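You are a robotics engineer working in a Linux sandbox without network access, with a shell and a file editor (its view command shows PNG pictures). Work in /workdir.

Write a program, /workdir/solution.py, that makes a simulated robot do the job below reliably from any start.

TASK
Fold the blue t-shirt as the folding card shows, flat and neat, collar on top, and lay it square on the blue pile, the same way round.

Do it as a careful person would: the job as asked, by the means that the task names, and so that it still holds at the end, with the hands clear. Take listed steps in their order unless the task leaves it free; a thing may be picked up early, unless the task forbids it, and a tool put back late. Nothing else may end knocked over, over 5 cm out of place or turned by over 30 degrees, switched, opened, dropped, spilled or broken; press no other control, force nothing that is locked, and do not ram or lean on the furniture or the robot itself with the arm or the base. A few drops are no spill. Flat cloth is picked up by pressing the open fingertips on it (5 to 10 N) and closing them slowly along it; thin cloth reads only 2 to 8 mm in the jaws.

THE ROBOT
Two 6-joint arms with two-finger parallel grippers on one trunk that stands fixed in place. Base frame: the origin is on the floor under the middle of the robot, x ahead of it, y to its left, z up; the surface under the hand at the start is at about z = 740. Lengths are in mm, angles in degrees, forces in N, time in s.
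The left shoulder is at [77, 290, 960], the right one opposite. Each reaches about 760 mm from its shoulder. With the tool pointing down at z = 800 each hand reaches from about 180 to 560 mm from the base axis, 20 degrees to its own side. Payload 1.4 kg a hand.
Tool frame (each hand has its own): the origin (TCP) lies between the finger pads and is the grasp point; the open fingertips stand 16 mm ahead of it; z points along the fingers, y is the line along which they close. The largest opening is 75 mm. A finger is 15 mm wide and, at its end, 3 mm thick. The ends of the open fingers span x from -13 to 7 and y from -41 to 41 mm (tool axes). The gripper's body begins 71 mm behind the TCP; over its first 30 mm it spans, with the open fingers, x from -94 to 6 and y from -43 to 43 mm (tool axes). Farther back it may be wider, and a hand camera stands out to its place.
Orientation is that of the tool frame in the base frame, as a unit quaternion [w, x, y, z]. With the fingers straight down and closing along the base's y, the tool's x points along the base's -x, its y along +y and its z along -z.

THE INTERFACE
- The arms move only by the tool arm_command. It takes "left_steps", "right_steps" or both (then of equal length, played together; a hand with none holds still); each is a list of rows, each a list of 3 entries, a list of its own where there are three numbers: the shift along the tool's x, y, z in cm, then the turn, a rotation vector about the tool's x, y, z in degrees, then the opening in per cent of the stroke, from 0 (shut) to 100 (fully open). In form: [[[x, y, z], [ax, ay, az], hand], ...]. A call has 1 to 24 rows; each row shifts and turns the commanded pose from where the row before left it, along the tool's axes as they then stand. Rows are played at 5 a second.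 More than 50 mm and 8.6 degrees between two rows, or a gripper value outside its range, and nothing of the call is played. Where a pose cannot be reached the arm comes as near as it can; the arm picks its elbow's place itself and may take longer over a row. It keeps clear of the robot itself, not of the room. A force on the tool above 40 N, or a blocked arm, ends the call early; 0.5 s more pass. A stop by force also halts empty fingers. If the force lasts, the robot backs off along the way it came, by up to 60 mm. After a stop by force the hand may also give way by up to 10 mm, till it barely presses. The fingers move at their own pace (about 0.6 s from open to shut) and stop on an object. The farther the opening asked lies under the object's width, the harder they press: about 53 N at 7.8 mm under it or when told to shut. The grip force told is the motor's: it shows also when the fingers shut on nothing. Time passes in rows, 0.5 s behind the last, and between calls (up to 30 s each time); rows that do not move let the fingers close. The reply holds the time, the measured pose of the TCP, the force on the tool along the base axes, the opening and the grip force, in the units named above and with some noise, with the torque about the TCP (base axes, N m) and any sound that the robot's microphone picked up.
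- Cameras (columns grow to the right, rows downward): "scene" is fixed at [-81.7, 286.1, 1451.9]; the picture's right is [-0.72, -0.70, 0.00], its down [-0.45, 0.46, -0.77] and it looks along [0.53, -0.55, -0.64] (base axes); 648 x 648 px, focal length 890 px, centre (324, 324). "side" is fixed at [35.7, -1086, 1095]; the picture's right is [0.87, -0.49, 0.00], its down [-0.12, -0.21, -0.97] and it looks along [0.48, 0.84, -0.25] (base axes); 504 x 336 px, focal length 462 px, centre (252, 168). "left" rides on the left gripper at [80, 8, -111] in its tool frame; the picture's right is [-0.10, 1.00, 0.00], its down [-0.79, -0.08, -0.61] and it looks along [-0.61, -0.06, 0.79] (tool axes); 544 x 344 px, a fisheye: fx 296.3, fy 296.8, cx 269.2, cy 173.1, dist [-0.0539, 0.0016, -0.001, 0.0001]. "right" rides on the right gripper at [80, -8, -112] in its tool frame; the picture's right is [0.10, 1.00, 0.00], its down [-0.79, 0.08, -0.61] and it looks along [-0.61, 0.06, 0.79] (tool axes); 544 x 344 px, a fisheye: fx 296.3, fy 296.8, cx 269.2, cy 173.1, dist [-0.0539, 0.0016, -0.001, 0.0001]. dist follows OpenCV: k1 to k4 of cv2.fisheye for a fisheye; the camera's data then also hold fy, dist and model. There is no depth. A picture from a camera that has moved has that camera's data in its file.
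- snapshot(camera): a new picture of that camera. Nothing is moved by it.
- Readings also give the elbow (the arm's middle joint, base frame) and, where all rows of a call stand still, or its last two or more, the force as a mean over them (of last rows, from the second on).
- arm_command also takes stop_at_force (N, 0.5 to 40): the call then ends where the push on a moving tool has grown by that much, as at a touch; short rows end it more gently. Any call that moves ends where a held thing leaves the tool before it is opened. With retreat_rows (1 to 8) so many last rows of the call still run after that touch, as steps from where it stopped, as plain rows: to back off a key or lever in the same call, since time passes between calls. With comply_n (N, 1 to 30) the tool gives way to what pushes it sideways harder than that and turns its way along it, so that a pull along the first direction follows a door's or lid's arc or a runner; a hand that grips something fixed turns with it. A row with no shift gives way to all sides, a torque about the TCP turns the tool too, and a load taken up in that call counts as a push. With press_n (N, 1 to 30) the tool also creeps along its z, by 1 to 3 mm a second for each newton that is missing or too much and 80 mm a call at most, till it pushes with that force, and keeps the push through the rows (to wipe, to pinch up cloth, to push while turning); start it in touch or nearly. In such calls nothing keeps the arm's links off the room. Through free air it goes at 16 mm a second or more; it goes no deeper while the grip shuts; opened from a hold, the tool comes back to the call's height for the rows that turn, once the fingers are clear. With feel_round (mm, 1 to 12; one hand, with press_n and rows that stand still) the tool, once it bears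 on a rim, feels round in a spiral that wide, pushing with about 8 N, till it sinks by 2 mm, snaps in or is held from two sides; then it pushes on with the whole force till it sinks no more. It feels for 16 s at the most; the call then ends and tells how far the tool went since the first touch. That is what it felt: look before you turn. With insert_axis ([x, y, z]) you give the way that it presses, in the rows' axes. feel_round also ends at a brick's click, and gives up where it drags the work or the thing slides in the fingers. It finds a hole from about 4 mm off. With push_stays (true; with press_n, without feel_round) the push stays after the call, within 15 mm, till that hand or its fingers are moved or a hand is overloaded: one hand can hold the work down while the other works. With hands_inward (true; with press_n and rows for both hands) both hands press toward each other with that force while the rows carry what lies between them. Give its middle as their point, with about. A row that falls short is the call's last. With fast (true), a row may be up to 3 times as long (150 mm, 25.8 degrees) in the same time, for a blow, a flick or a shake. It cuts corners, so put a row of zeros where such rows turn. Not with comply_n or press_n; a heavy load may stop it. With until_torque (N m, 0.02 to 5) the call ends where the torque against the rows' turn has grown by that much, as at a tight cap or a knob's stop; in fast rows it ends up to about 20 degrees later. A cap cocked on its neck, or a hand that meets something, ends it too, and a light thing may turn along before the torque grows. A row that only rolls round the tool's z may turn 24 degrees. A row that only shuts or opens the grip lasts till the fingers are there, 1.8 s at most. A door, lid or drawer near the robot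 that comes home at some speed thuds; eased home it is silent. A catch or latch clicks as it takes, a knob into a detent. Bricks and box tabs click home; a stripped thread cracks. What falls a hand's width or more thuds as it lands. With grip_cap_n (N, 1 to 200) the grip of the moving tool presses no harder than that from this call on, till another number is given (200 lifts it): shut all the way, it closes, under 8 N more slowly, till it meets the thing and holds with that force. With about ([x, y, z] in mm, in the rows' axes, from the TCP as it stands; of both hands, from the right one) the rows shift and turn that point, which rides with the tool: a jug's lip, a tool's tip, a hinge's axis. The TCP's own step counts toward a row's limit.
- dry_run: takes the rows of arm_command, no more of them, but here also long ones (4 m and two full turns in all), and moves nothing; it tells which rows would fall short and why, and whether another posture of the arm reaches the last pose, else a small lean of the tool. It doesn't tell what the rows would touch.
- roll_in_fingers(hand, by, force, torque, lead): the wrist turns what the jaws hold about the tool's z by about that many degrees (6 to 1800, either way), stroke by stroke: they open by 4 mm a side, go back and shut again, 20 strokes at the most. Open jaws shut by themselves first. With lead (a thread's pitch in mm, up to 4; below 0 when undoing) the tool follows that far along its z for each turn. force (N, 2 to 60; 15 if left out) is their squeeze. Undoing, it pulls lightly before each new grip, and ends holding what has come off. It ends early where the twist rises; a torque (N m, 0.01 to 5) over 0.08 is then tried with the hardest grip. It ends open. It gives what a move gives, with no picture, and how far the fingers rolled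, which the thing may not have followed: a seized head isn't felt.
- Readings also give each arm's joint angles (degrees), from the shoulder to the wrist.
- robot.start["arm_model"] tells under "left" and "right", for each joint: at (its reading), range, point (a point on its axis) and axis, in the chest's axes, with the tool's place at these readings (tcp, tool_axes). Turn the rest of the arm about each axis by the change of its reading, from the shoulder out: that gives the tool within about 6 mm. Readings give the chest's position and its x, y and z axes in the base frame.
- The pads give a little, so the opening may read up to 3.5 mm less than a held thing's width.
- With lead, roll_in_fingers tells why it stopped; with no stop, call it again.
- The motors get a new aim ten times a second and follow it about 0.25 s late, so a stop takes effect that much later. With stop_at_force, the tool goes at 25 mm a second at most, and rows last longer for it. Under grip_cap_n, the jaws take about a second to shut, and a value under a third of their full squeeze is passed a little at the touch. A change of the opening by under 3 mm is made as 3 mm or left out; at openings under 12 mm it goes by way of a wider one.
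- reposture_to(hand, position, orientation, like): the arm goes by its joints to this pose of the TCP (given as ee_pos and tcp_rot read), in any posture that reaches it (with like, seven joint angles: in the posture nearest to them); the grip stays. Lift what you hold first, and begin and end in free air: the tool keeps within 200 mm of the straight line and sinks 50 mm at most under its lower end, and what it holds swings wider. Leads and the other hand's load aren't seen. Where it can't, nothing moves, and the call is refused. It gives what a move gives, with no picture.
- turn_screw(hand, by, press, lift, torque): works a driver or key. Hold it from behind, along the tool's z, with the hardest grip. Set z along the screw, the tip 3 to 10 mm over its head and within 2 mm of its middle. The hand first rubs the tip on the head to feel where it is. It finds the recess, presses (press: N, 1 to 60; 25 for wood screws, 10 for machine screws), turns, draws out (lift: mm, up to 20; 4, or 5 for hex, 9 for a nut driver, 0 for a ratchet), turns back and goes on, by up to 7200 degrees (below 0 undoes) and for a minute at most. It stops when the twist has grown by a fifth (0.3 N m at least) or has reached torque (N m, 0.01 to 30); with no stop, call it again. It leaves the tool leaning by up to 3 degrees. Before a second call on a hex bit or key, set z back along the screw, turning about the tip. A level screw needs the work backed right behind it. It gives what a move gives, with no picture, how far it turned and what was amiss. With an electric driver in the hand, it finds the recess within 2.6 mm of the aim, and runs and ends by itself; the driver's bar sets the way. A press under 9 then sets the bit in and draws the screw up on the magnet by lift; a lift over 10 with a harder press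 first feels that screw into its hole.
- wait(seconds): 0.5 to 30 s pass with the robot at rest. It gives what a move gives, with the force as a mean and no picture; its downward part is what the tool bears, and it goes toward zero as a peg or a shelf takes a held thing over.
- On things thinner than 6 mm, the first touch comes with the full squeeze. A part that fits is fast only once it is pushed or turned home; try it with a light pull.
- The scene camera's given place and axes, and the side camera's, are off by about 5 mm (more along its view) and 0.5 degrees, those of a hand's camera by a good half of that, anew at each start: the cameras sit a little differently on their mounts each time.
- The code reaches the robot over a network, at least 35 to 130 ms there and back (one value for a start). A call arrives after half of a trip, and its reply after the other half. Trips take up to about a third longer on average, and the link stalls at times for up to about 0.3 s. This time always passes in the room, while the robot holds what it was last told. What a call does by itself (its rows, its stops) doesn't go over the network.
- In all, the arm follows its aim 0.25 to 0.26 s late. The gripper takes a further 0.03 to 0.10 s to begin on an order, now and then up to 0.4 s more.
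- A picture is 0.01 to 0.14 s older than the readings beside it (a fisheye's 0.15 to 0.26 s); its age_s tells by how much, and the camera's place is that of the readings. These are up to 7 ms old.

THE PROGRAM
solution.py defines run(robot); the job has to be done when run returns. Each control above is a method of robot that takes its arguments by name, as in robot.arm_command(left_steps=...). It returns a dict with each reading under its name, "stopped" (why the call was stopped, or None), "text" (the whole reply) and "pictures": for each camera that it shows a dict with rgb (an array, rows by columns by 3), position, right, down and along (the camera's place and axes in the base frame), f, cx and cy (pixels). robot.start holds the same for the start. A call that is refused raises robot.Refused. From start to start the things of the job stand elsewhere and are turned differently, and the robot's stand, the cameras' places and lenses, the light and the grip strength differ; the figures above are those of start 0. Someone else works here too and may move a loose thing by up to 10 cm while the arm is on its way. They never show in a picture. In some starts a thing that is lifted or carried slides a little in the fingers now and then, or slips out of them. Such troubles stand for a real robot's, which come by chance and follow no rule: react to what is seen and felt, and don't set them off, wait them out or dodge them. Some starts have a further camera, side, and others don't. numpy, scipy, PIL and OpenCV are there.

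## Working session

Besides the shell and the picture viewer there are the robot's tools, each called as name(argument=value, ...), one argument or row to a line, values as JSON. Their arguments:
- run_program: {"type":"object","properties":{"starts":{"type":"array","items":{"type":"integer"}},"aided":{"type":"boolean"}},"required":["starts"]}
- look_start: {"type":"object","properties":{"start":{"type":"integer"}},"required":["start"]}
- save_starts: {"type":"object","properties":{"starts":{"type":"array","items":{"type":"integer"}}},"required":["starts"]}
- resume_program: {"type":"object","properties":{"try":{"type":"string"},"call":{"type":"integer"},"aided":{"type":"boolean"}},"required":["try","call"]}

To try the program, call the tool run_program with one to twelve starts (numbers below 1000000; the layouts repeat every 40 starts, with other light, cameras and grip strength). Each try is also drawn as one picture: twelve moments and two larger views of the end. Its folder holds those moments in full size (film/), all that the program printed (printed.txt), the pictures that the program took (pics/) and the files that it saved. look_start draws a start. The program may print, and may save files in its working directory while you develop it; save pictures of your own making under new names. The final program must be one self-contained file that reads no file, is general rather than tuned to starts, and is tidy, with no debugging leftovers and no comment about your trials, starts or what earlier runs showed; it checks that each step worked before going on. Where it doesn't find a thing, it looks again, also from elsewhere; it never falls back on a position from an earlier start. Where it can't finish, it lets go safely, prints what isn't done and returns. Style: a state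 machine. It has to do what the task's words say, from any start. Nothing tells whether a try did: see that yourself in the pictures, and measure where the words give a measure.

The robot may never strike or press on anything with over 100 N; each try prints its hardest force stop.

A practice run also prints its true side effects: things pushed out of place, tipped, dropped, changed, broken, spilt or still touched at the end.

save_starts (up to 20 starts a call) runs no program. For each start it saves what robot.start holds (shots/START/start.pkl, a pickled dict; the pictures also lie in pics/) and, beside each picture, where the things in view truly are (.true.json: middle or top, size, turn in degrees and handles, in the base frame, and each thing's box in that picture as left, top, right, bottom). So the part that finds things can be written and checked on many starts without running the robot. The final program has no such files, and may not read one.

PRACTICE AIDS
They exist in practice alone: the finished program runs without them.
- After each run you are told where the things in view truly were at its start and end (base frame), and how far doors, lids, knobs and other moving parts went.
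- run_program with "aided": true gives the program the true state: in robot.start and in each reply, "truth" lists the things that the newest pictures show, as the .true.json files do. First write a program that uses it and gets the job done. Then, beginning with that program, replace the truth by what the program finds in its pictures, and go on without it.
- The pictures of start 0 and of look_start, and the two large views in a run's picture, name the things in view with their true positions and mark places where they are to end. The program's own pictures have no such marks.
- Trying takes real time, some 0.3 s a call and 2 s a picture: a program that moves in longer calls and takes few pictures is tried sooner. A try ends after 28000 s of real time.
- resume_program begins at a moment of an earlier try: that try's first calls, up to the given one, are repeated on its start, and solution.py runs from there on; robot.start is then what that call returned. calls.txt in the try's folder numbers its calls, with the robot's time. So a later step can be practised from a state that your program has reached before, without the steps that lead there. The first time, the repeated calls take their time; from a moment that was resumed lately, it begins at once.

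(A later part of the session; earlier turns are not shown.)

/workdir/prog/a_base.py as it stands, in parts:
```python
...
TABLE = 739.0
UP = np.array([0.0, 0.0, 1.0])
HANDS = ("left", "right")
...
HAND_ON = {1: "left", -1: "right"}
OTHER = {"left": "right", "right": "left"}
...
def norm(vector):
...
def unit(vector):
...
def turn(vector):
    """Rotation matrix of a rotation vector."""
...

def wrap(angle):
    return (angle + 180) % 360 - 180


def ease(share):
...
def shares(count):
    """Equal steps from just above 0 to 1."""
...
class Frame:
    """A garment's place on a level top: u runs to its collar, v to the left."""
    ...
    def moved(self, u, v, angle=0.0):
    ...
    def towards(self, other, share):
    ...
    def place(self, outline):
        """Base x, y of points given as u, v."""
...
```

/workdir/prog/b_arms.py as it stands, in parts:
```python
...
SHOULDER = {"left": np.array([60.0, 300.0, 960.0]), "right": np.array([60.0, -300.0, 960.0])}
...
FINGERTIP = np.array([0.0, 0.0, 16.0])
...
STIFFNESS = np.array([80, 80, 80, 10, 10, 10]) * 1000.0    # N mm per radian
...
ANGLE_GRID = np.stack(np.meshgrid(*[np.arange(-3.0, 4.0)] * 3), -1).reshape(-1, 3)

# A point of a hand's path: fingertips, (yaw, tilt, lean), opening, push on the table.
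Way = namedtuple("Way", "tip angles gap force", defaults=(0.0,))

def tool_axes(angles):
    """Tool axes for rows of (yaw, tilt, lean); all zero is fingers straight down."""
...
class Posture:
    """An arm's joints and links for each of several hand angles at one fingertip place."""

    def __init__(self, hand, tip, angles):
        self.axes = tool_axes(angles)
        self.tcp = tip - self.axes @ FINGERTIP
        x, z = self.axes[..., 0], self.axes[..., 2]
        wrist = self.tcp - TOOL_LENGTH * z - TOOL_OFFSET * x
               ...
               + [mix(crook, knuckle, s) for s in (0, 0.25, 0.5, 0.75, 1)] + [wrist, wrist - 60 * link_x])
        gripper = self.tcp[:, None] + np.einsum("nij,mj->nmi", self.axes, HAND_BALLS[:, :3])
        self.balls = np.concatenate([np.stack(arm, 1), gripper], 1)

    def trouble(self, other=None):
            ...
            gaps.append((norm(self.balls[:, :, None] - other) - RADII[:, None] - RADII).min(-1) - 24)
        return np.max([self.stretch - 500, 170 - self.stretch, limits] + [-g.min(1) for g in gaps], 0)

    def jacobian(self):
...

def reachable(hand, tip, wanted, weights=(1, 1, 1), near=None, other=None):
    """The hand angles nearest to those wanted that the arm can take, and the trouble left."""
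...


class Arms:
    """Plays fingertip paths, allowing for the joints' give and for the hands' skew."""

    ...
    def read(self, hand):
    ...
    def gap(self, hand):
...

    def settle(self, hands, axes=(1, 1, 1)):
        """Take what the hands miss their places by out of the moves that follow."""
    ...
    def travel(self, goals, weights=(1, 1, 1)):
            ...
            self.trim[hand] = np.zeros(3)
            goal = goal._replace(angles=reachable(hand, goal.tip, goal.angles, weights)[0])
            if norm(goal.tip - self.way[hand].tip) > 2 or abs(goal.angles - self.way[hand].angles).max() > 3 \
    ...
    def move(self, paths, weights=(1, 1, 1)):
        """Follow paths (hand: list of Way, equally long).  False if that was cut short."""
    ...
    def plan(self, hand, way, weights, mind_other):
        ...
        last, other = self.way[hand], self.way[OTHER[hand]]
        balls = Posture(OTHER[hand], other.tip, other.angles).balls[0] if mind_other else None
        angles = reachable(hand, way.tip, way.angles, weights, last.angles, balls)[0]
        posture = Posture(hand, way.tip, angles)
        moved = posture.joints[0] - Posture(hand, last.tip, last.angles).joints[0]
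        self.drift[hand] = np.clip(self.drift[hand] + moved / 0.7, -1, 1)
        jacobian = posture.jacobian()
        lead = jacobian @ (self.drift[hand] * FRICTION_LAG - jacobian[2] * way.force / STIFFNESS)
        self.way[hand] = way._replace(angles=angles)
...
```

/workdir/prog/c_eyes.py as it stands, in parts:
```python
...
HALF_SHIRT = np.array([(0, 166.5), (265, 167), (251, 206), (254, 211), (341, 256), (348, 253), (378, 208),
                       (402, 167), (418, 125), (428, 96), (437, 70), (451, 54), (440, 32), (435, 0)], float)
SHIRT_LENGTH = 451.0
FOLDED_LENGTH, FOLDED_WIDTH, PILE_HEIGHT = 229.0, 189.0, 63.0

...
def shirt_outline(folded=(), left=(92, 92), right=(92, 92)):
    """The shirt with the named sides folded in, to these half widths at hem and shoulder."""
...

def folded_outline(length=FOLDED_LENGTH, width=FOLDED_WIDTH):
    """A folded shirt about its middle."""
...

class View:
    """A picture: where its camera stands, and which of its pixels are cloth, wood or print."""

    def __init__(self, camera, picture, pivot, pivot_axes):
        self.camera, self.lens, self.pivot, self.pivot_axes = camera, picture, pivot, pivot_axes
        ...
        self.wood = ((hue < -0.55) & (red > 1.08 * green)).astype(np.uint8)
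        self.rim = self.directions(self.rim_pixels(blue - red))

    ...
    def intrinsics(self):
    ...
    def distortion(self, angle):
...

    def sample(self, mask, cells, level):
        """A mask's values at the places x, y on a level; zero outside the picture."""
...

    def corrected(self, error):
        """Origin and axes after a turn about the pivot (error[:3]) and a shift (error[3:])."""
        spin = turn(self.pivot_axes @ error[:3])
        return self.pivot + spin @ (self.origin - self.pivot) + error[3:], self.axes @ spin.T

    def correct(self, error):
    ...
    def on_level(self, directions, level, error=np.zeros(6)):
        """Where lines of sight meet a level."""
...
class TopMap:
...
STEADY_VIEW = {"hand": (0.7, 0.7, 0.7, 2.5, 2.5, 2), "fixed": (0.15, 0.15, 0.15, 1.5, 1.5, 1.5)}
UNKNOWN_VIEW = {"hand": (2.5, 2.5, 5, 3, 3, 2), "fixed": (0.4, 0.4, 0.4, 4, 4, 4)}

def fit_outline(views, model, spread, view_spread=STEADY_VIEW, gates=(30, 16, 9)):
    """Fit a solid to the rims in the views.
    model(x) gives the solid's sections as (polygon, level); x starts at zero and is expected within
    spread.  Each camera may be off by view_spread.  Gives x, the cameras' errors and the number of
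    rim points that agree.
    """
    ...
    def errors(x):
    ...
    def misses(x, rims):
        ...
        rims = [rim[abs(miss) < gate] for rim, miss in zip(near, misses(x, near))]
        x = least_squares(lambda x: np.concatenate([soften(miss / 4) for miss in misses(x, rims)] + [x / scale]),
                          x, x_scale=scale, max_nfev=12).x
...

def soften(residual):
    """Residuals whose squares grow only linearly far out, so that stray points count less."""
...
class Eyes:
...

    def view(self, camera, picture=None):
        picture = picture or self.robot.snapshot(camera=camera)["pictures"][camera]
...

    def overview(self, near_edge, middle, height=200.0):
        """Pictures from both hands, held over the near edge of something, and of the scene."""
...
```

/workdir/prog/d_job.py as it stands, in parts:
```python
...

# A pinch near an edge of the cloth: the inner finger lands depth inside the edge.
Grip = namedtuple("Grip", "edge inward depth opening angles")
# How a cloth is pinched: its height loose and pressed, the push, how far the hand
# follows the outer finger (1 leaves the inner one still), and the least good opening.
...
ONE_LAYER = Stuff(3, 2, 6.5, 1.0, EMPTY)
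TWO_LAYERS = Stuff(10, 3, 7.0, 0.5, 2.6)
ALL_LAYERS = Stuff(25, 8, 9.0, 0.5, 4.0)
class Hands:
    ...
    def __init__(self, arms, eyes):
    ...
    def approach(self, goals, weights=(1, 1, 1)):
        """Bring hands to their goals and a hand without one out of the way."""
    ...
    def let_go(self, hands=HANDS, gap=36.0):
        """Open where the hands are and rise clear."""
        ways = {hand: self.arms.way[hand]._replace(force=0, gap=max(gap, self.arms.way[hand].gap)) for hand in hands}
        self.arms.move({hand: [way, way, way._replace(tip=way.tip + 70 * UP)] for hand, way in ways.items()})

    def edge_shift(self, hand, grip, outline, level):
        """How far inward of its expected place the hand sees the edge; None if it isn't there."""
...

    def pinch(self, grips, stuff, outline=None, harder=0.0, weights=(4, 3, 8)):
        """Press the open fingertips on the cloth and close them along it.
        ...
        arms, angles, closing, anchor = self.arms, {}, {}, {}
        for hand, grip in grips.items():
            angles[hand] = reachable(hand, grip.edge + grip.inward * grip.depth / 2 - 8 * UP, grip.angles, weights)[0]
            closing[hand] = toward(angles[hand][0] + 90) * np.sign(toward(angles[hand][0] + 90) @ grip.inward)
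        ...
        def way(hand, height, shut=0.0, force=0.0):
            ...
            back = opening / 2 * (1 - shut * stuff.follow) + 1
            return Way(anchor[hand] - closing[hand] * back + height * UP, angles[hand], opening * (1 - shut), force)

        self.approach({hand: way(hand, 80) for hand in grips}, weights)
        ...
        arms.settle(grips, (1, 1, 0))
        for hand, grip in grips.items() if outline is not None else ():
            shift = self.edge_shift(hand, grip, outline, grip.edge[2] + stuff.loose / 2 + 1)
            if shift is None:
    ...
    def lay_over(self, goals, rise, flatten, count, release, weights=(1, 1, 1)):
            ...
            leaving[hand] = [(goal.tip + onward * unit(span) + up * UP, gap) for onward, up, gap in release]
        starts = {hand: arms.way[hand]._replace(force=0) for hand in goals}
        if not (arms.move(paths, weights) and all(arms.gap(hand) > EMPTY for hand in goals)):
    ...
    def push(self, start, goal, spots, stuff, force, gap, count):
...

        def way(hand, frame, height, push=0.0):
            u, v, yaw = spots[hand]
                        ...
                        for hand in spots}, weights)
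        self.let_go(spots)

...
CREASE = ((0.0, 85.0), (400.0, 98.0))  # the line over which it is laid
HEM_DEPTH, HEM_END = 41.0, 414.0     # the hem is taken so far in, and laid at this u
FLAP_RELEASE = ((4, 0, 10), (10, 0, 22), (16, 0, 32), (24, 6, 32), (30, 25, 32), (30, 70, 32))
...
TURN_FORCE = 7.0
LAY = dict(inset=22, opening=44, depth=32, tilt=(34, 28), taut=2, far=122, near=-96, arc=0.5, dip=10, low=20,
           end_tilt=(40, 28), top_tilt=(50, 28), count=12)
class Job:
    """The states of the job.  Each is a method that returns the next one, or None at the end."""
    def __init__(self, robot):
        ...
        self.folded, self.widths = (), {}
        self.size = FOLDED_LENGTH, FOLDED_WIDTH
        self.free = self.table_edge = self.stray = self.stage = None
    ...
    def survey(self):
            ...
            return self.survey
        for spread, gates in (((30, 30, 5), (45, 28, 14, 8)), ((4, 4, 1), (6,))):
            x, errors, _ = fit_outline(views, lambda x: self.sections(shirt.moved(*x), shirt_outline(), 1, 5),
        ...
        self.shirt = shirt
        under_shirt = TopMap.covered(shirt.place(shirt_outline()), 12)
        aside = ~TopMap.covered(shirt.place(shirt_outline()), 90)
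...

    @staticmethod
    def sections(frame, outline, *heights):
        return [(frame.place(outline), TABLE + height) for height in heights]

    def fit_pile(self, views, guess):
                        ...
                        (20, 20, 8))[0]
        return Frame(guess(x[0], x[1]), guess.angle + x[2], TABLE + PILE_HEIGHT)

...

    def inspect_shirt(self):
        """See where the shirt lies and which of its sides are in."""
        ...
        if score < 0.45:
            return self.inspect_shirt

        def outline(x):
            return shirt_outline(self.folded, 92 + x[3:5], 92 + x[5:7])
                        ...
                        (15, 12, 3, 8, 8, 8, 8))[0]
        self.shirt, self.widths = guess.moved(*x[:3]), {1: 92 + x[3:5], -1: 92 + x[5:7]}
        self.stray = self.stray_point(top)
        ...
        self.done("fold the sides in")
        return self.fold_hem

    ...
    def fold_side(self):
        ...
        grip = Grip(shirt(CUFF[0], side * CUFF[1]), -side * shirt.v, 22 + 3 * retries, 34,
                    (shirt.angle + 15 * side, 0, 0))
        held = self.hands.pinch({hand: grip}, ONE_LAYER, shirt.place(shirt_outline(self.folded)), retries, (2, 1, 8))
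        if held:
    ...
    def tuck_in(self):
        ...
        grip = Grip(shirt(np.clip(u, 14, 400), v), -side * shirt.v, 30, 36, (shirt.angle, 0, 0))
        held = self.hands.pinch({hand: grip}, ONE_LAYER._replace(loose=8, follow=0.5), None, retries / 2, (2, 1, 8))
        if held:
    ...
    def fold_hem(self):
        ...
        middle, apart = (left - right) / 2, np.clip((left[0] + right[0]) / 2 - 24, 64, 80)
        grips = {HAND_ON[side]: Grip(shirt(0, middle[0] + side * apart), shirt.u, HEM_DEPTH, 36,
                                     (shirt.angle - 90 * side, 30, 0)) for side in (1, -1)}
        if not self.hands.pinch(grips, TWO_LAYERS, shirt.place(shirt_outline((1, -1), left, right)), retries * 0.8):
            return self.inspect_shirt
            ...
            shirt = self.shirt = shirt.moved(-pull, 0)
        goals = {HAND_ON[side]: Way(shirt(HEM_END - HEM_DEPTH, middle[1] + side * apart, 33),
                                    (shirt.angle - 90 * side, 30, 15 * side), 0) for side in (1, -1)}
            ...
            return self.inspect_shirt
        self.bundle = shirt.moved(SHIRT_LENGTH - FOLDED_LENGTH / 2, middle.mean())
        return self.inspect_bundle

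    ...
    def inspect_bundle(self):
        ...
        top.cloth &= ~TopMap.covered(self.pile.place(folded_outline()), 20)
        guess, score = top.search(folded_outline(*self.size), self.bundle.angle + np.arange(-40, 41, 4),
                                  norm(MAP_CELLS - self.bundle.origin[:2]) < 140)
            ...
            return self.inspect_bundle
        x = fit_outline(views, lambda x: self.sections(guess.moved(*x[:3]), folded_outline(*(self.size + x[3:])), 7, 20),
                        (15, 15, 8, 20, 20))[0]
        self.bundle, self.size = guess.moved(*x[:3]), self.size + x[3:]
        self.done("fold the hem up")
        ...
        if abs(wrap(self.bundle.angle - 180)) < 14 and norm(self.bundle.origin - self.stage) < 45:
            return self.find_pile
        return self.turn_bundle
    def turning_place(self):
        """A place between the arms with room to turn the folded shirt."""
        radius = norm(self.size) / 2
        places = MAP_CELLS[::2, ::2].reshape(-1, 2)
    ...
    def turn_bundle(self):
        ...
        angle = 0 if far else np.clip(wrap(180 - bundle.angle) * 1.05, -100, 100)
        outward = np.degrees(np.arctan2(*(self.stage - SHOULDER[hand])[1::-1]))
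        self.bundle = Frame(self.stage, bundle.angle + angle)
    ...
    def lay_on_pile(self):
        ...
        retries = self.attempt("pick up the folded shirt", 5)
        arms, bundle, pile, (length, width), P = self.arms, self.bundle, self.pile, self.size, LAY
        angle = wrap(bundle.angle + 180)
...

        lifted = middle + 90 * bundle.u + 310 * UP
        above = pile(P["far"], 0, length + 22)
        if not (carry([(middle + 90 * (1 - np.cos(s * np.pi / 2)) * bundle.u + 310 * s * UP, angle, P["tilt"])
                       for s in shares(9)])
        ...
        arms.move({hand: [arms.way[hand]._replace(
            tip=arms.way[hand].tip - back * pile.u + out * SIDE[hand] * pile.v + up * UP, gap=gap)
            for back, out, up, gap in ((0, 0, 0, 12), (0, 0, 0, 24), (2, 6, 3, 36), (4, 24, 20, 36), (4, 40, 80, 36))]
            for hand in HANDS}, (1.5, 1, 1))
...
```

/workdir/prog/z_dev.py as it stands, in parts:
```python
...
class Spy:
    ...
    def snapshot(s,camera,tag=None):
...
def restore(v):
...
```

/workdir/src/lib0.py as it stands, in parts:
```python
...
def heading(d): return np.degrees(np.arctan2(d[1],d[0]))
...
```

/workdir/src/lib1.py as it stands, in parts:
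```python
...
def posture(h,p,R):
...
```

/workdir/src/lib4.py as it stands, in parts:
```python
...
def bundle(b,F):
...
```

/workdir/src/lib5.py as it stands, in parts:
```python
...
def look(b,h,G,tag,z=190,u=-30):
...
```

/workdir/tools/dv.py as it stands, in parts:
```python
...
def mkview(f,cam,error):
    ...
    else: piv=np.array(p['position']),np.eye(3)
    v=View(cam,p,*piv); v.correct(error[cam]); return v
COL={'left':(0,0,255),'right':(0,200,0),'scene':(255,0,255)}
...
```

```bash
cd /workdir/prog && python3 - <<'E'
import re
def sub(s,a,b,n=1):
    assert s.count(a)>=1,a
    return s.replace(a,b)
def cut(s,a,b,new):
    i=s.index(a); j=s.index(b,i); return s[:i]+new+s[j:]
s=open('a_base.py').read()
s=sub(s,'def wrap(angle):','''def heading(vector):
    return np.degrees(np.arctan2(vector[1], vector[0]))


def wrap(angle):''')
open('a_base.py','w').write(s)

s=open('b_arms.py').read()
s=sub(s,'''# A point of a hand's path: fingertips, (yaw, tilt, lean), opening, push on the table.
Way = namedtuple("Way", "tip angles gap force", defaults=(0.0,))''','''# A point of a hand's path: fingertips, (yaw, tilt, lean), opening, force that the fingertips exert.
NO_FORCE = np.zeros(3)
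Way = namedtuple("Way", "tip angles gap force", defaults=(NO_FORCE,))''')
s=sub(s,'''    def __init__(self, hand, tip, angles):
        self.axes = tool_axes(angles)
        self.tcp = tip - self.axes @ FINGERTIP
''','''    def __init__(self, hand, tip, angles, skew):
        true_axes = tool_axes(angles)
        self.tcp, self.axes = tip - true_axes @ FINGERTIP, true_axes @ skew.T
''')
s=sub(s,'"nij,mj->nmi", self.axes,','"nij,mj->nmi", true_axes,')
s=sub(s,'self.stretch - 500','self.stretch - 499')
i=s.index('def reachable('); j=s.index('class Arms:'); s=s[:i]+s[j:]
s=sub(s,'''    def settle(self''','''    def posture(self, hand, tip, angles):
        return Posture(hand, tip, angles, self.skew[hand])

    def reachable(self, hand, tip, wanted, weights=(1, 1, 1), near=None, other=None):
        """The hand angles nearest to those wanted that the arm can take, and the trouble left."""
        wanted = np.array(wanted, float)
        if near is None or abs(wanted - near).max() < 15:
            trouble = self.posture(hand, tip, wanted).trouble(other)[0]
            if trouble <= 0:
                return wanted, trouble
        best = wanted if near is None else near
        for step in (25, 10, 4, 1.5) if near is None else (4, 4, 1.5):
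            angles = best + ANGLE_GRID * step
            troubles = self.posture(hand, tip, angles).trouble(other)
            choice = (norm((angles - wanted) * weights) + 6 * np.maximum(troubles, 0)).argmin()
            best, trouble = angles[choice], troubles[choice]
        return best, trouble

    def settle(self''')
s=sub(s,'angles=reachable(','angles=self.reachable(')
s=sub(s,'angles = reachable(','angles = self.reachable(')
s=sub(s,'Posture(OTHER[hand], other','self.posture(OTHER[hand], other')
s=sub(s,'posture = Posture(hand, way','posture = self.posture(hand, way')
s=sub(s,'- Posture(hand, last','- self.posture(hand, last')
s=sub(s,'- jacobian[2] * way.force / STIFFNESS','+ way.force @ jacobian[:3] / STIFFNESS')
open('b_arms.py','w').write(s)

s=open('c_eyes.py').read()
s=sub(s,'FOLDED_LENGTH, FOLDED_WIDTH, PILE_HEIGHT = 229.0, 189.0, 63.0','''FOLDED_SIZE = np.array([218.0, 172.0, 183.0])    # length, width at the fold, width at the shoulders
PILE_HEIGHT = 63.0
# Corners of a hull round one finger, in tool axes, y counted from its pad.
FINGER_HULL = np.array([(10, -2, 19), (10, 6, 19), (-16, -2, 19), (-16, 6, 19),
                        (0, -2, -45), (-95, -2, -45), (-15, 27, -45), (-50, 50, -40)], float)''')
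s=cut(s,'def folded_outline','class View','''def shirt_solid(frame, folded=(), left=(92, 92), right=(92, 92)):
    """Level sections through the shirt; a folded side is a round loop."""
    sections = [(frame.place(shirt_outline(folded, np.subtract(left, 3), np.subtract(right, 3))), TABLE + height)
                for height in (1, 5)]
    for side in folded:
        hem, shoulder = left if side > 0 else right
        for inset, height in ((0, 10), (4, 18)):
            flap = np.array([(2, 40), (2, hem - inset), (420, shoulder - inset), (420, 40)]) * [1, side]
            sections.append((frame.place(flap), TABLE + height))
    return sections


def folded_outline(size=FOLDED_SIZE, inset=0.0):
    """A folded shirt about its middle."""
    end, fold, shoulder = np.asarray(size) / 2 - inset
    half = np.array([(-end, fold - 20), (8 - end, fold - 4), (22 - end, fold), (end - 24, shoulder),
                     (end - 16, shoulder - 3), (end, 51), (end - 9, 27), (end - 11, 0)])
    return np.vstack([half, half[-2::-1] * [1, -1]])


def bundle_solid(frame, size):
    return [(frame.place(folded_outline(size, inset)), TABLE + height) for inset, height in ((2, 4), (0, 13), (7, 25))]


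def pile_solid(frame):
    return [(frame.place(folded_outline(FOLDED_SIZE, 1)), TABLE + height) for height in (7, PILE_HEIGHT - 6)]


''')
s=sub(s,'which of its pixels are cloth, wood or print.','which of its pixels are cloth or wood.')
s=sub(s,'def __init__(self, camera, picture, pivot, pivot_axes):','def __init__(self, camera, picture, pivot, pivot_axes, fingers=()):')
s=sub(s,'''        self.rim = self.directions''','''        for finger in fingers:
            hull = cv2.convexHull(np.round(self.pixels(pivot + finger @ pivot_axes.T)).astype(np.int32))
            for mask in (self.cloth, self.wood):
                cv2.fillConvexPoly(mask, hull, 0)
        self.rim = self.directions''')
s=cut(s,'    def sample(self','    def corrected','''    def pixels(self, points):
        local = (points - self.origin) @ self.axes.T
        angle = np.minimum(np.arctan2(norm(local[..., :2]), local[..., 2]), 1.4)
        radius = angle * self.distortion(angle) if self.lens.get("model") == "fisheye" else np.tan(angle)
        focal, centre = self.intrinsics()
        return (centre + focal * unit(local[..., :2]) * radius[..., None]).astype(np.float32)

    def sample(self, mask, cells, level):
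        """A mask's values at the places x, y on a level; zero outside the picture."""
        pixels = self.pixels(np.dstack([cells, np.full(cells.shape[:2], level)]))
        return cv2.remap(mask, pixels[..., 0], pixels[..., 1], cv2.INTER_NEAREST) > 0

''')
s=sub(s,'''(error[:3]) and a shift (error[3:])."""''','''(error[:3]) and a shift (error[3:]), in its axes."""''')
s=sub(s,'(self.origin - self.pivot) + error[3:], self.axes','(self.origin - self.pivot) + self.pivot_axes @ error[3:], self.axes')
s=sub(s,'''def fit_outline(views, model, spread, view_spread=STEADY_VIEW, gates=(30, 16, 9)):''','''def fit_solid(views, model, spread, view_spread=STEADY_VIEW, gates=(32, 18, 10), trust=1.3):''')
s=sub(s,'''Each camera may be off by view_spread.  Gives x, the cameras' errors and the number of
    rim points that agree.''','''Each camera may be off by view_spread; trust (per mm) weighs a view's misses against that.
    Gives x and the cameras' errors.''')
s=cut(s,'        x = least_squares(','def soften','''
        def residuals(x):
            return np.concatenate([3 * trust * soften(miss / 3) / np.sqrt(max(len(miss), 60))
                                   for miss in misses(x, rims)] + [x / scale])

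        x = least_squares(residuals, x, x_scale=scale, max_nfev=12).x
    return x[:len(spread)], errors(x)


''')
s=cut(s,'    def view(self, camera, picture=None)','    def overview','''    def view(self, camera):
        picture = self.robot.snapshot(camera=camera)["pictures"][camera]
        if camera in HANDS:
            finger = FINGER_HULL + (0, self.arms.gap(camera) / 2, 0)
            view = View(camera, picture, *self.arms.read(camera), (finger, finger * [1, -1, 1]))
        else:
            view = View(camera, picture, np.array(picture["position"], float), np.eye(3))
        view.correct(self.error[camera])
        return view

    def learn(self, views, errors):
        """Keep the errors found; the turn of a hand's camera is the skew of the whole hand."""
        for view in views:
            view.correct(errors[view.camera])
        for camera, error in errors.items():
            self.error[camera] = self.error[camera] + error
            if camera in HANDS:
                self.arms.skew[camera] = turn(self.error[camera][:3])

''')
open('c_eyes.py','w').write(s)

s=open('d_job.py').read()
s=sub(s,'''# A pinch near an edge of the cloth: the inner finger lands depth inside the edge.
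Grip = namedtuple("Grip", "edge inward depth opening angles")''','''# A pinch near an edge of the cloth: the inner finger lands depth inside the edge.
# border is the line along which that edge is expected, for a last look.
Grip = namedtuple("Grip", "edge inward depth opening angles border", defaults=(None,))''')
s=s.replace('_replace(force=0','_replace(force=NO_FORCE')
s=cut(s,'    def edge_shift','    def pinch','''    def edge_shift(self, hand, grip, level):
        """How far inward of its expected place the hand sees the edge; None if it isn't there."""
        view, frame = self.eyes.view(hand), Frame(grip.edge, heading(grip.inward))
        border = frame.local(grip.border)
        border = border[border[:, 1].argsort()]
        depth, along = frame.local(view.on_level(view.rim, level)).T
        offsets = depth - np.interp(along, border[:, 1], border[:, 0], np.inf, np.inf)
        best = max(range(-28, 29), key=lambda shift: len(set(along[abs(offsets - shift) < 3] // 3)))
        on_edge = abs(offsets - best) < 4
        return np.median(offsets[on_edge]) if len(set(along[on_edge] // 3)) >= 6 else None

''')
s=sub(s,'def pinch(self, grips, stuff, outline=None, harder','def pinch(self, grips, stuff, harder')
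s=sub(s,'angles[hand] = reachable(hand, grip.edge + grip.inward * grip.depth / 2 - 8 * UP, grip.angles, weights)[0]','''lowest = grip.edge + grip.inward * grip.depth / 2 - 8 * UP
            angles[hand] = arms.reachable(hand, lowest, grip.angles, weights)[0]''')
s=sub(s,'''            return Way(anchor[hand] - closing[hand] * back + height * UP, angles[hand], opening * (1 - shut), force)''','''            return Way(anchor[hand] - closing[hand] * back + height * UP, angles[hand],
                       opening * (1 - shut), -force * UP)''')
s=sub(s,'''        for hand, grip in grips.items() if outline is not None else ():
            shift = self.edge_shift(hand, grip, outline, grip.edge[2] + stuff.loose / 2 + 1)''','''        for hand, grip in grips.items():
            shift = 0 if grip.border is None else self.edge_shift(hand, grip, grip.edge[2] + stuff.loose / 2 + 1)''')
s=cut(s,'        def way(hand, frame, height, push=0.0):','        self.let_go(spots)','''        def way(hand, frame, height, push=0.0, drag=0.0):
            u, v, yaw = spots[hand]
            onward = unit(goal(u, v) - start(u, v)) * min(1, norm(goal(u, v) - start(u, v)) / 40)
            return Way(frame(u, v, height), (frame.angle + yaw, 0, 0), gap, push * (drag * onward - UP))

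        self.approach({hand: way(hand, start, stuff.loose + 70) for hand in spots}, weights)
        frames = [start.towards(goal, (share + ease(share)) / 2) for share in shares(count)] + [goal]
        self.arms.move({hand: [way(hand, start, stuff.loose + 18), way(hand, start, stuff.pressed + 4),
                               way(hand, start, stuff.pressed, force)]
                        + [way(hand, frame, stuff.pressed, force, 0.6) for frame in frames]
                        for hand in spots}, weights)
''')
s=sub(s,'self.size = FOLDED_LENGTH, FOLDED_WIDTH','self.size = FOLDED_SIZE')
s=cut(s,'        for spread, gates in (((30','        under_shirt','''        x, errors = fit_solid(views, lambda x: shirt_solid(shirt.moved(*x)), (30, 30, 5),
                              UNKNOWN_VIEW, (45, 28, 14, 7), trust=4)
        self.eyes.learn(views, errors)
        self.shirt = shirt = shirt.moved(*x)
''')
s=cut(s,'    @staticmethod\n    def sections','        return Frame(guess(x[0]','''    @staticmethod
    def fit_pile(views, guess):
        x = fit_solid(views, lambda x: pile_solid(guess.moved(*x)), (25, 25, 10))[0]
''')
s=cut(s,'        def outline(x):','        self.shirt, self.widths =','''        x = fit_solid(views, lambda x: shirt_solid(guess.moved(*x[:3]), self.folded, 92 + x[3:5], 92 + x[5:7]),
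                      (20, 15, 4, 10, 10, 10, 10), trust=2)[0]
''')
s=sub(s,'            return self.inspect_shirt\n\n        x = fit_solid','            return self.inspect_shirt\n        x = fit_solid')
s=sub(s,'''(shirt.angle + 15 * side, 0, 0))
        held = self.hands.pinch({hand: grip}, ONE_LAYER, shirt.place(shirt_outline(self.folded)), retries, (2, 1, 8))''','''(shirt.angle + 15 * side, 0, 0), shirt.place(HALF_SHIRT[3:5] * [1, side]))
        held = self.hands.pinch({hand: grip}, ONE_LAYER, retries, (2, 1, 8))''')
s=sub(s,'follow=0.5), None, retries / 2','follow=0.5), retries / 2')
s=sub(s,'''HEM_DEPTH, 36,
                                     (shirt.angle - 90 * side, 30, 0)) for side in (1, -1)}
        if not self.hands.pinch(grips, TWO_LAYERS, shirt.place(shirt_outline((1, -1), left, right)), retries * 0.8):''','''HEM_DEPTH, HEM_OPENING,
                                     (shirt.angle - 90 * side, 30, 0), shirt.place(np.array([(0, 85 * side), (0, 0)])))
                 for side in (1, -1)}
        if not self.hands.pinch(grips, TWO_LAYERS, retries * 0.8):''')
s=sub(s,'HEM_DEPTH, HEM_END = 41.0, 414.0 ','HEM_OPENING, HEM_HEIGHT = 36, 33\nHEM_DEPTH, HEM_END = 41.0, 414.0 ')
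s=sub(s,'side * apart, 33)','side * apart, HEM_HEIGHT)')
s=sub(s,'SHIRT_LENGTH - FOLDED_LENGTH / 2','SHIRT_LENGTH - FOLDED_SIZE[0] / 2')
s=s.replace('folded_outline(*self.size)','folded_outline(self.size)')
s=cut(s,'        x = fit_outline(views, lambda x: self.sections(guess.moved(*x[:3]), folded_outline','        self.bundle, self.size','''        x = fit_solid(views, lambda x: bundle_solid(guess.moved(*x[:3]), self.size + x[3:]), (20, 20, 10, 20, 15, 15))[0]
''')
s=sub(s,'radius = norm(self.size) / 2','radius = norm(self.size[:2]) / 2')
s=sub(s,'outward = np.degrees(np.arctan2(*(self.stage - SHOULDER[hand])[1::-1]))','outward = heading(self.stage - SHOULDER[hand])')
s=cut(s,'        arms, bundle, pile, (length, width), P','        starts = {hand: arms.way','''        arms, bundle, pile, length, P = self.arms, self.bundle, self.pile, self.size[0], LAY
        angle, end = wrap(bundle.angle + 180), P["end"]
        width = self.size[1 if end < 0 else 2]
        border = folded_outline(self.size)[3:7] if end > 0 else np.array([(-length / 2, width / 2 - 12), (-length / 2, 0)])
        grips = {HAND_ON[side]: Grip(bundle(end * length / 2 - 8 * (end > 0), -side * (width / 2 - P["inset"])), -end * bundle.u,
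                                     P["depth"], P["opening"], (angle - 90 * side, tilt, 0), bundle.place(border[end > 0:] * [1, -side]))
                 for side, tilt in zip((1, -1), P["tilt"])}
        if not self.hands.pinch(grips, ALL_LAYERS._replace(follow=P["follow"]), retries * 0.8):
            return self.inspect_bundle
''')
s=sub(s,'lifted = middle + 90 * bundle.u','lifted = middle - end * 90 * bundle.u')
s=sub(s,'(middle + 90 * (1 - np.cos','(middle - end * 90 * (1 - np.cos')
s=sub(s,'tip=arms.way[hand].tip - back * pile.u','tip=arms.way[hand].tip + end * back * pile.u')
s=sub(s,'in ((0, 0, 0, 12), (0, 0, 0, 24), (2, 6, 3, 36), (4, 24, 20, 36), (4, 40, 80, 36))]','in P["release"]]')
s=sub(s,'''LAY = dict(inset=22,''','''LAY = dict(end=-1, follow=0.5, release=((0, 0, 0, 12), (0, 0, 0, 24), (2, 6, 3, 36), (4, 24, 20, 36), (4, 40, 80, 36)),
           inset=22,''')
open('d_job.py','w').write(s)
s=open('../tools/dv.py').read()
s=s.replace("v=View(cam,p,*piv); v.correct","fg=FINGER_HULL+(0,(36 if 'hover' in f else 75)/2,0); v=View(cam,p,*piv,(fg,fg*[1,-1,1]) if cam in HANDS else ()); v.correct")
open('../tools/dv.py','w').write(s)
E
cd /workdir; cat > tools/t16.py <<'E'
# replay the looks of a dev run with the present perception
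from dv import *
run=sys.argv[1]
for s in map(int,sys.argv[2:]):
    S=states(run,s); class_=type('R',(),dict(start=load(s%40))); job=Job(class_); job.hands.approach=lambda *a:None
    for (a,d),(b,_) in zip(S,S[1:]+[(999,0)]):
        name=d['name']
        if name not in('survey','inspect_shirt','inspect_bundle','find_pile'): continue
        V=[mkview(f,c,job.eyes.error) for n,c,f in pics(run,s,a,b) if name in f]; old=restore(d['job']); job.eyes.overview=lambda *a:V; job.pile_views=lambda:V
        if name!='survey': job.shirt,job.bundle=old['shirt'],old['bundle']
        job.tries.clear(); t0=time.time(); nx=getattr(job,name)().__name__; T=V[-1].lens['truth']; t=T['shirt']; o=''
        if name in('survey','find_pile'): P=Frame(T[2]['centre'],T[2]['yaw']+90); o+=' pile %s %.1f'%(P.local(job.pile.origin).round(),job.pile.angle-P.angle)
        if name!='find_pile':
            F=job.bundle if 'bundle' in name else job.shirt; C=F.local(np.array(t['corners'])); C=C[np.lexsort((C[:,1]>0,C[:,0]>F.local(np.array(t['centre']))[0]))]
            o+=' neck %s corners %s %s'%(F.local(np.array(t['neck'])).round(),C.round().astype(int).tolist(),job.size.round() if 'bundle' in name else [job.widths[k].round() for k in job.folded])
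        print(re.sub(r' +',' ','%d %s %s %.0fs %s'%(s,name[-6:],nx[:9],time.time()-t0,o)).replace('. ',' ').replace('array',''))
        if name=='inspect_shirt' and nx=='fold_hem' and S[[x[0] for x in S].index(b)+1][1]['name']=='inspect_shirt' and s not in(24,7): break
E
python3 tools/t16.py 017 3 25 35 24 7 | uniq -w 22
```

```text
3 survey draw_near 4s pile [4 4.] -0.1 neck [433 -7.] corners [[-4, -169], [0, 164], [342, -258], [346, 245]] []
3 _shirt fold_side 2s neck [431 -3.] corners [[0, -91], [1, 166], [425, -85], [347, 244]] [([85., 77.])]
3 _shirt fold_hem 2s neck [430 -10.] corners [[0, -102], [4, 99], [427, -92], [419, 91]] [([103., 99.]), ([96., 83.])]
25 survey draw_near 3s pile [3 5.] -2.0 neck [428 -5.] corners [[-6, -173], [-6, 160], [340, -258], [336, 246]] []
25 _shirt fold_side 2s neck [427 -5.] corners [[-1, -90], [-3, 162], [414, -102], [343, 243]] [([83., 90.])]
25 _shirt fold_hem 3s neck [427 -5.] corners [[1, -93], [-1, 83], [415, -102], [422, 86]] [([90., 94.]), ([87., 93.])]
35 survey draw_near 3s pile [0 3.] -0.7 neck [433 -6.] corners [[-2, -169], [0, 164], [344, -258], [347, 247]] []
35 _shirt fold_side 2s neck [433 -9.] corners [[-3, -171], [2, 159], [344, -260], [347, 245]] []
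35 _shirt fold_side 3s neck [427 4.] corners [[2, -95], [2, 165], [421, -86], [344, 242]] [([92., 79.])]
35 _shirt fold_hem 3s neck [429 -13.] corners [[5, -112], [4, 95], [423, -103], [413, 95]] [([103., 98.]), ([105., 92.])]
24 survey draw_near 4s pile [ 1 -2.] -0.7 neck [433 -3.] corners [[-3, -165], [1, 168], [343, -255], [348, 251]] []
24 _shirt fold_side 2s neck [430 -1.] corners [[-1, -95], [0, 171], [425, -83], [346, 252]] [([97., 83.])]
24 _shirt fold_hem 2s neck [433 -3.] corners [[2, -97], [5, 93], [424, -90], [428, 88]] [([96., 95.]), ([97., 84.])]
24 _shirt fold_hem 3s neck [430 -3.] corners [[-1, -96], [1, 93], [421, -90], [425, 88]] [([95., 95.]), ([97., 84.])]
24 bundle turn_bund 3s neck [101 -11.] corners [[-102, -91], [-104, 96], [92, -92], [99, 81]] [219 196 188.]
24 bundle turn_bund 2s neck [100 -11.] corners [[-102, -94], [-104, 94], [93, -93], [98, 81]] [218 196 189.]
24 bundle turn_bund 3s neck [104 -5.] corners [[-97, -89], [-100, 98], [97, -87], [102, 87]] [220 197 187.]
24 bundle find_pile 2s neck [103 -7.] corners [[-99, -96], [-105, 91], [97, -89], [97, 86]] [228 195 185.]
24 d_pile lay_on_pi 1s pile [-2 1.] 0.8
7 survey draw_near 4s pile [3 4.] -1.5 neck [429 -6.] corners [[-6, -173], [-5, 160], [341, -259], [340, 246]] []
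7 _shirt fold_side 3s neck [425 -9.] corners [[-4, -88], [-5, 161], [414, -100], [340, 241]] [([80., 83.])]
7 _shirt fold_side 2s neck [428 -7.] corners [[-1, -87], [1, 162], [420, -99], [351, 226]] [([81., 87.])]
7 _shirt fold_hem 2s neck [428 -13.] corners [[1, -102], [1, 96], [423, -105], [419, 79]] [([104., 91.]), ([92., 92.])]
7 bundle turn_bund 3s neck [ 80 -25.] corners [[-111, -101], [-109, 95], [65, -114], [100, 68]] [225 203 186.]
7 bundle turn_bund 2s neck [ 99 -13.] corners [[-86, -104], [-99, 90], [91, -105], [110, 83]] [218 201 207.]
7 bundle find_pile 1s neck [98 -2.] corners [[-89, -92], [-97, 102], [88, -94], [110, 98]] [215 208 194.]
7 d_pile lay_on_pi 1s pile [2 1.] 0.3
```

```bash
cd /workdir && wc -l prog/*.py && cat tools/mk.sh && cat prog/a_base.py
```

```text
  116 prog/a_base.py
  214 prog/b_arms.py
  240 prog/c_eyes.py
  487 prog/d_job.py
   87 prog/z_dev.py
 1144 total
#!/bin/bash
# mk.sh [variant file]: dev build;  mk.sh final: the plain program
cd /workdir; if [ "$1" = final ]; then cat prog/[a-d]_*.py > solution.py; else cat prog/[a-d]_*.py prog/z_dev.py $1 > solution.py; fi; python3 -m py_compile solution.py
"""Fold the t-shirt as the card shows and lay it, print up, on the pile.

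The job is a state machine (class Job).  Each state looks at the cloth, does
one step and names the state that checks it.  Lengths are in mm, angles in
degrees and forces in N.
"""
import re
from collections import Counter, namedtuple

import cv2
import numpy as np
from scipy.optimize import least_squares
from scipy.spatial.transform import Rotation

TABLE = 739.0
UP = np.array([0.0, 0.0, 1.0])
HANDS = ("left", "right")
SIDE = {"left": 1, "right": -1}
HAND_ON = {1: "left", -1: "right"}
OTHER = {"left": "right", "right": "left"}


class GiveUp(Exception):
    """The job can't be carried on; the message says why."""


# --------------------------------------------------------------------------
# Geometry
# --------------------------------------------------------------------------

def dot(a, b):
    return (a * b).sum(-1)


def norm(vector):
    return np.linalg.norm(vector, axis=-1)


def unit(vector):
    return vector / np.maximum(norm(vector), 1e-9)[..., None]


def turn(vector):
    """Rotation matrix of a rotation vector."""
    return Rotation.from_rotvec(vector, degrees=True).as_matrix()


def turn_between(first, second):
    """Rotation vector from one set of axes to another, in the first."""
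    return Rotation.from_matrix(first.T @ second).as_rotvec(degrees=True)


def toward(angle):
    return np.array([np.cos(np.radians(angle)), np.sin(np.radians(angle)), 0.0])


def heading(vector):
    return np.degrees(np.arctan2(vector[1], vector[0]))


def wrap(angle):
    return (angle + 180) % 360 - 180


def ease(share):
    return (1 - np.cos(np.pi * share)) / 2


def shares(count):
    """Equal steps from just above 0 to 1."""
    return np.arange(1, count + 1) / count


def mix(first, second, share):
    return np.asarray(first, float) * (1 - share) + np.asarray(second, float) * share


def signed_distance(polygon, points):
    """Distance of 2D points from a polygon, below zero inside it."""
    edge = np.roll(polygon, -1, 0) - polygon
    offset = points[:, None] - polygon
    along = np.clip(dot(offset, edge) / np.maximum(dot(edge, edge), 1e-9), 0, 1)
    distance = norm(offset - along[..., None] * edge).min(1)
    spans = (offset[..., 1] < 0) != (offset[..., 1] < edge[:, 1])
    slope = edge[:, 0] / np.where(edge[:, 1] == 0, 1e-9, edge[:, 1])
    crossings = (spans & (offset[..., 0] < offset[..., 1] * slope)).sum(1)
    return np.where(crossings % 2, -distance, distance)


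class Frame:
    """A garment's place on a level top: u runs to its collar, v to the left."""

    def __init__(self, origin, angle, level=TABLE):
        self.origin = np.array([origin[0], origin[1], level], float)
        self.angle = float(angle)
        self.u, self.v = toward(angle), toward(angle + 90)

    def __call__(self, u, v, height=0.0):
        return self.origin + u * self.u + v * self.v + height * UP

    def moved(self, u, v, angle=0.0):
        return Frame(self(u, v), self.angle + angle, self.origin[2])

    def towards(self, other, share):
        return Frame(mix(self.origin, other.origin, share),
                     mix(self.angle, other.angle, share), self.origin[2])

    def place(self, outline):
        """Base x, y of points given as u, v."""
        return self.origin[:2] + outline @ np.array([self.u[:2], self.v[:2]])

    def local(self, points):
        """u, v of points given in the base frame."""
        return (points[..., :2] - self.origin[:2]) @ np.array([self.u[:2], self.v[:2]]).T
```

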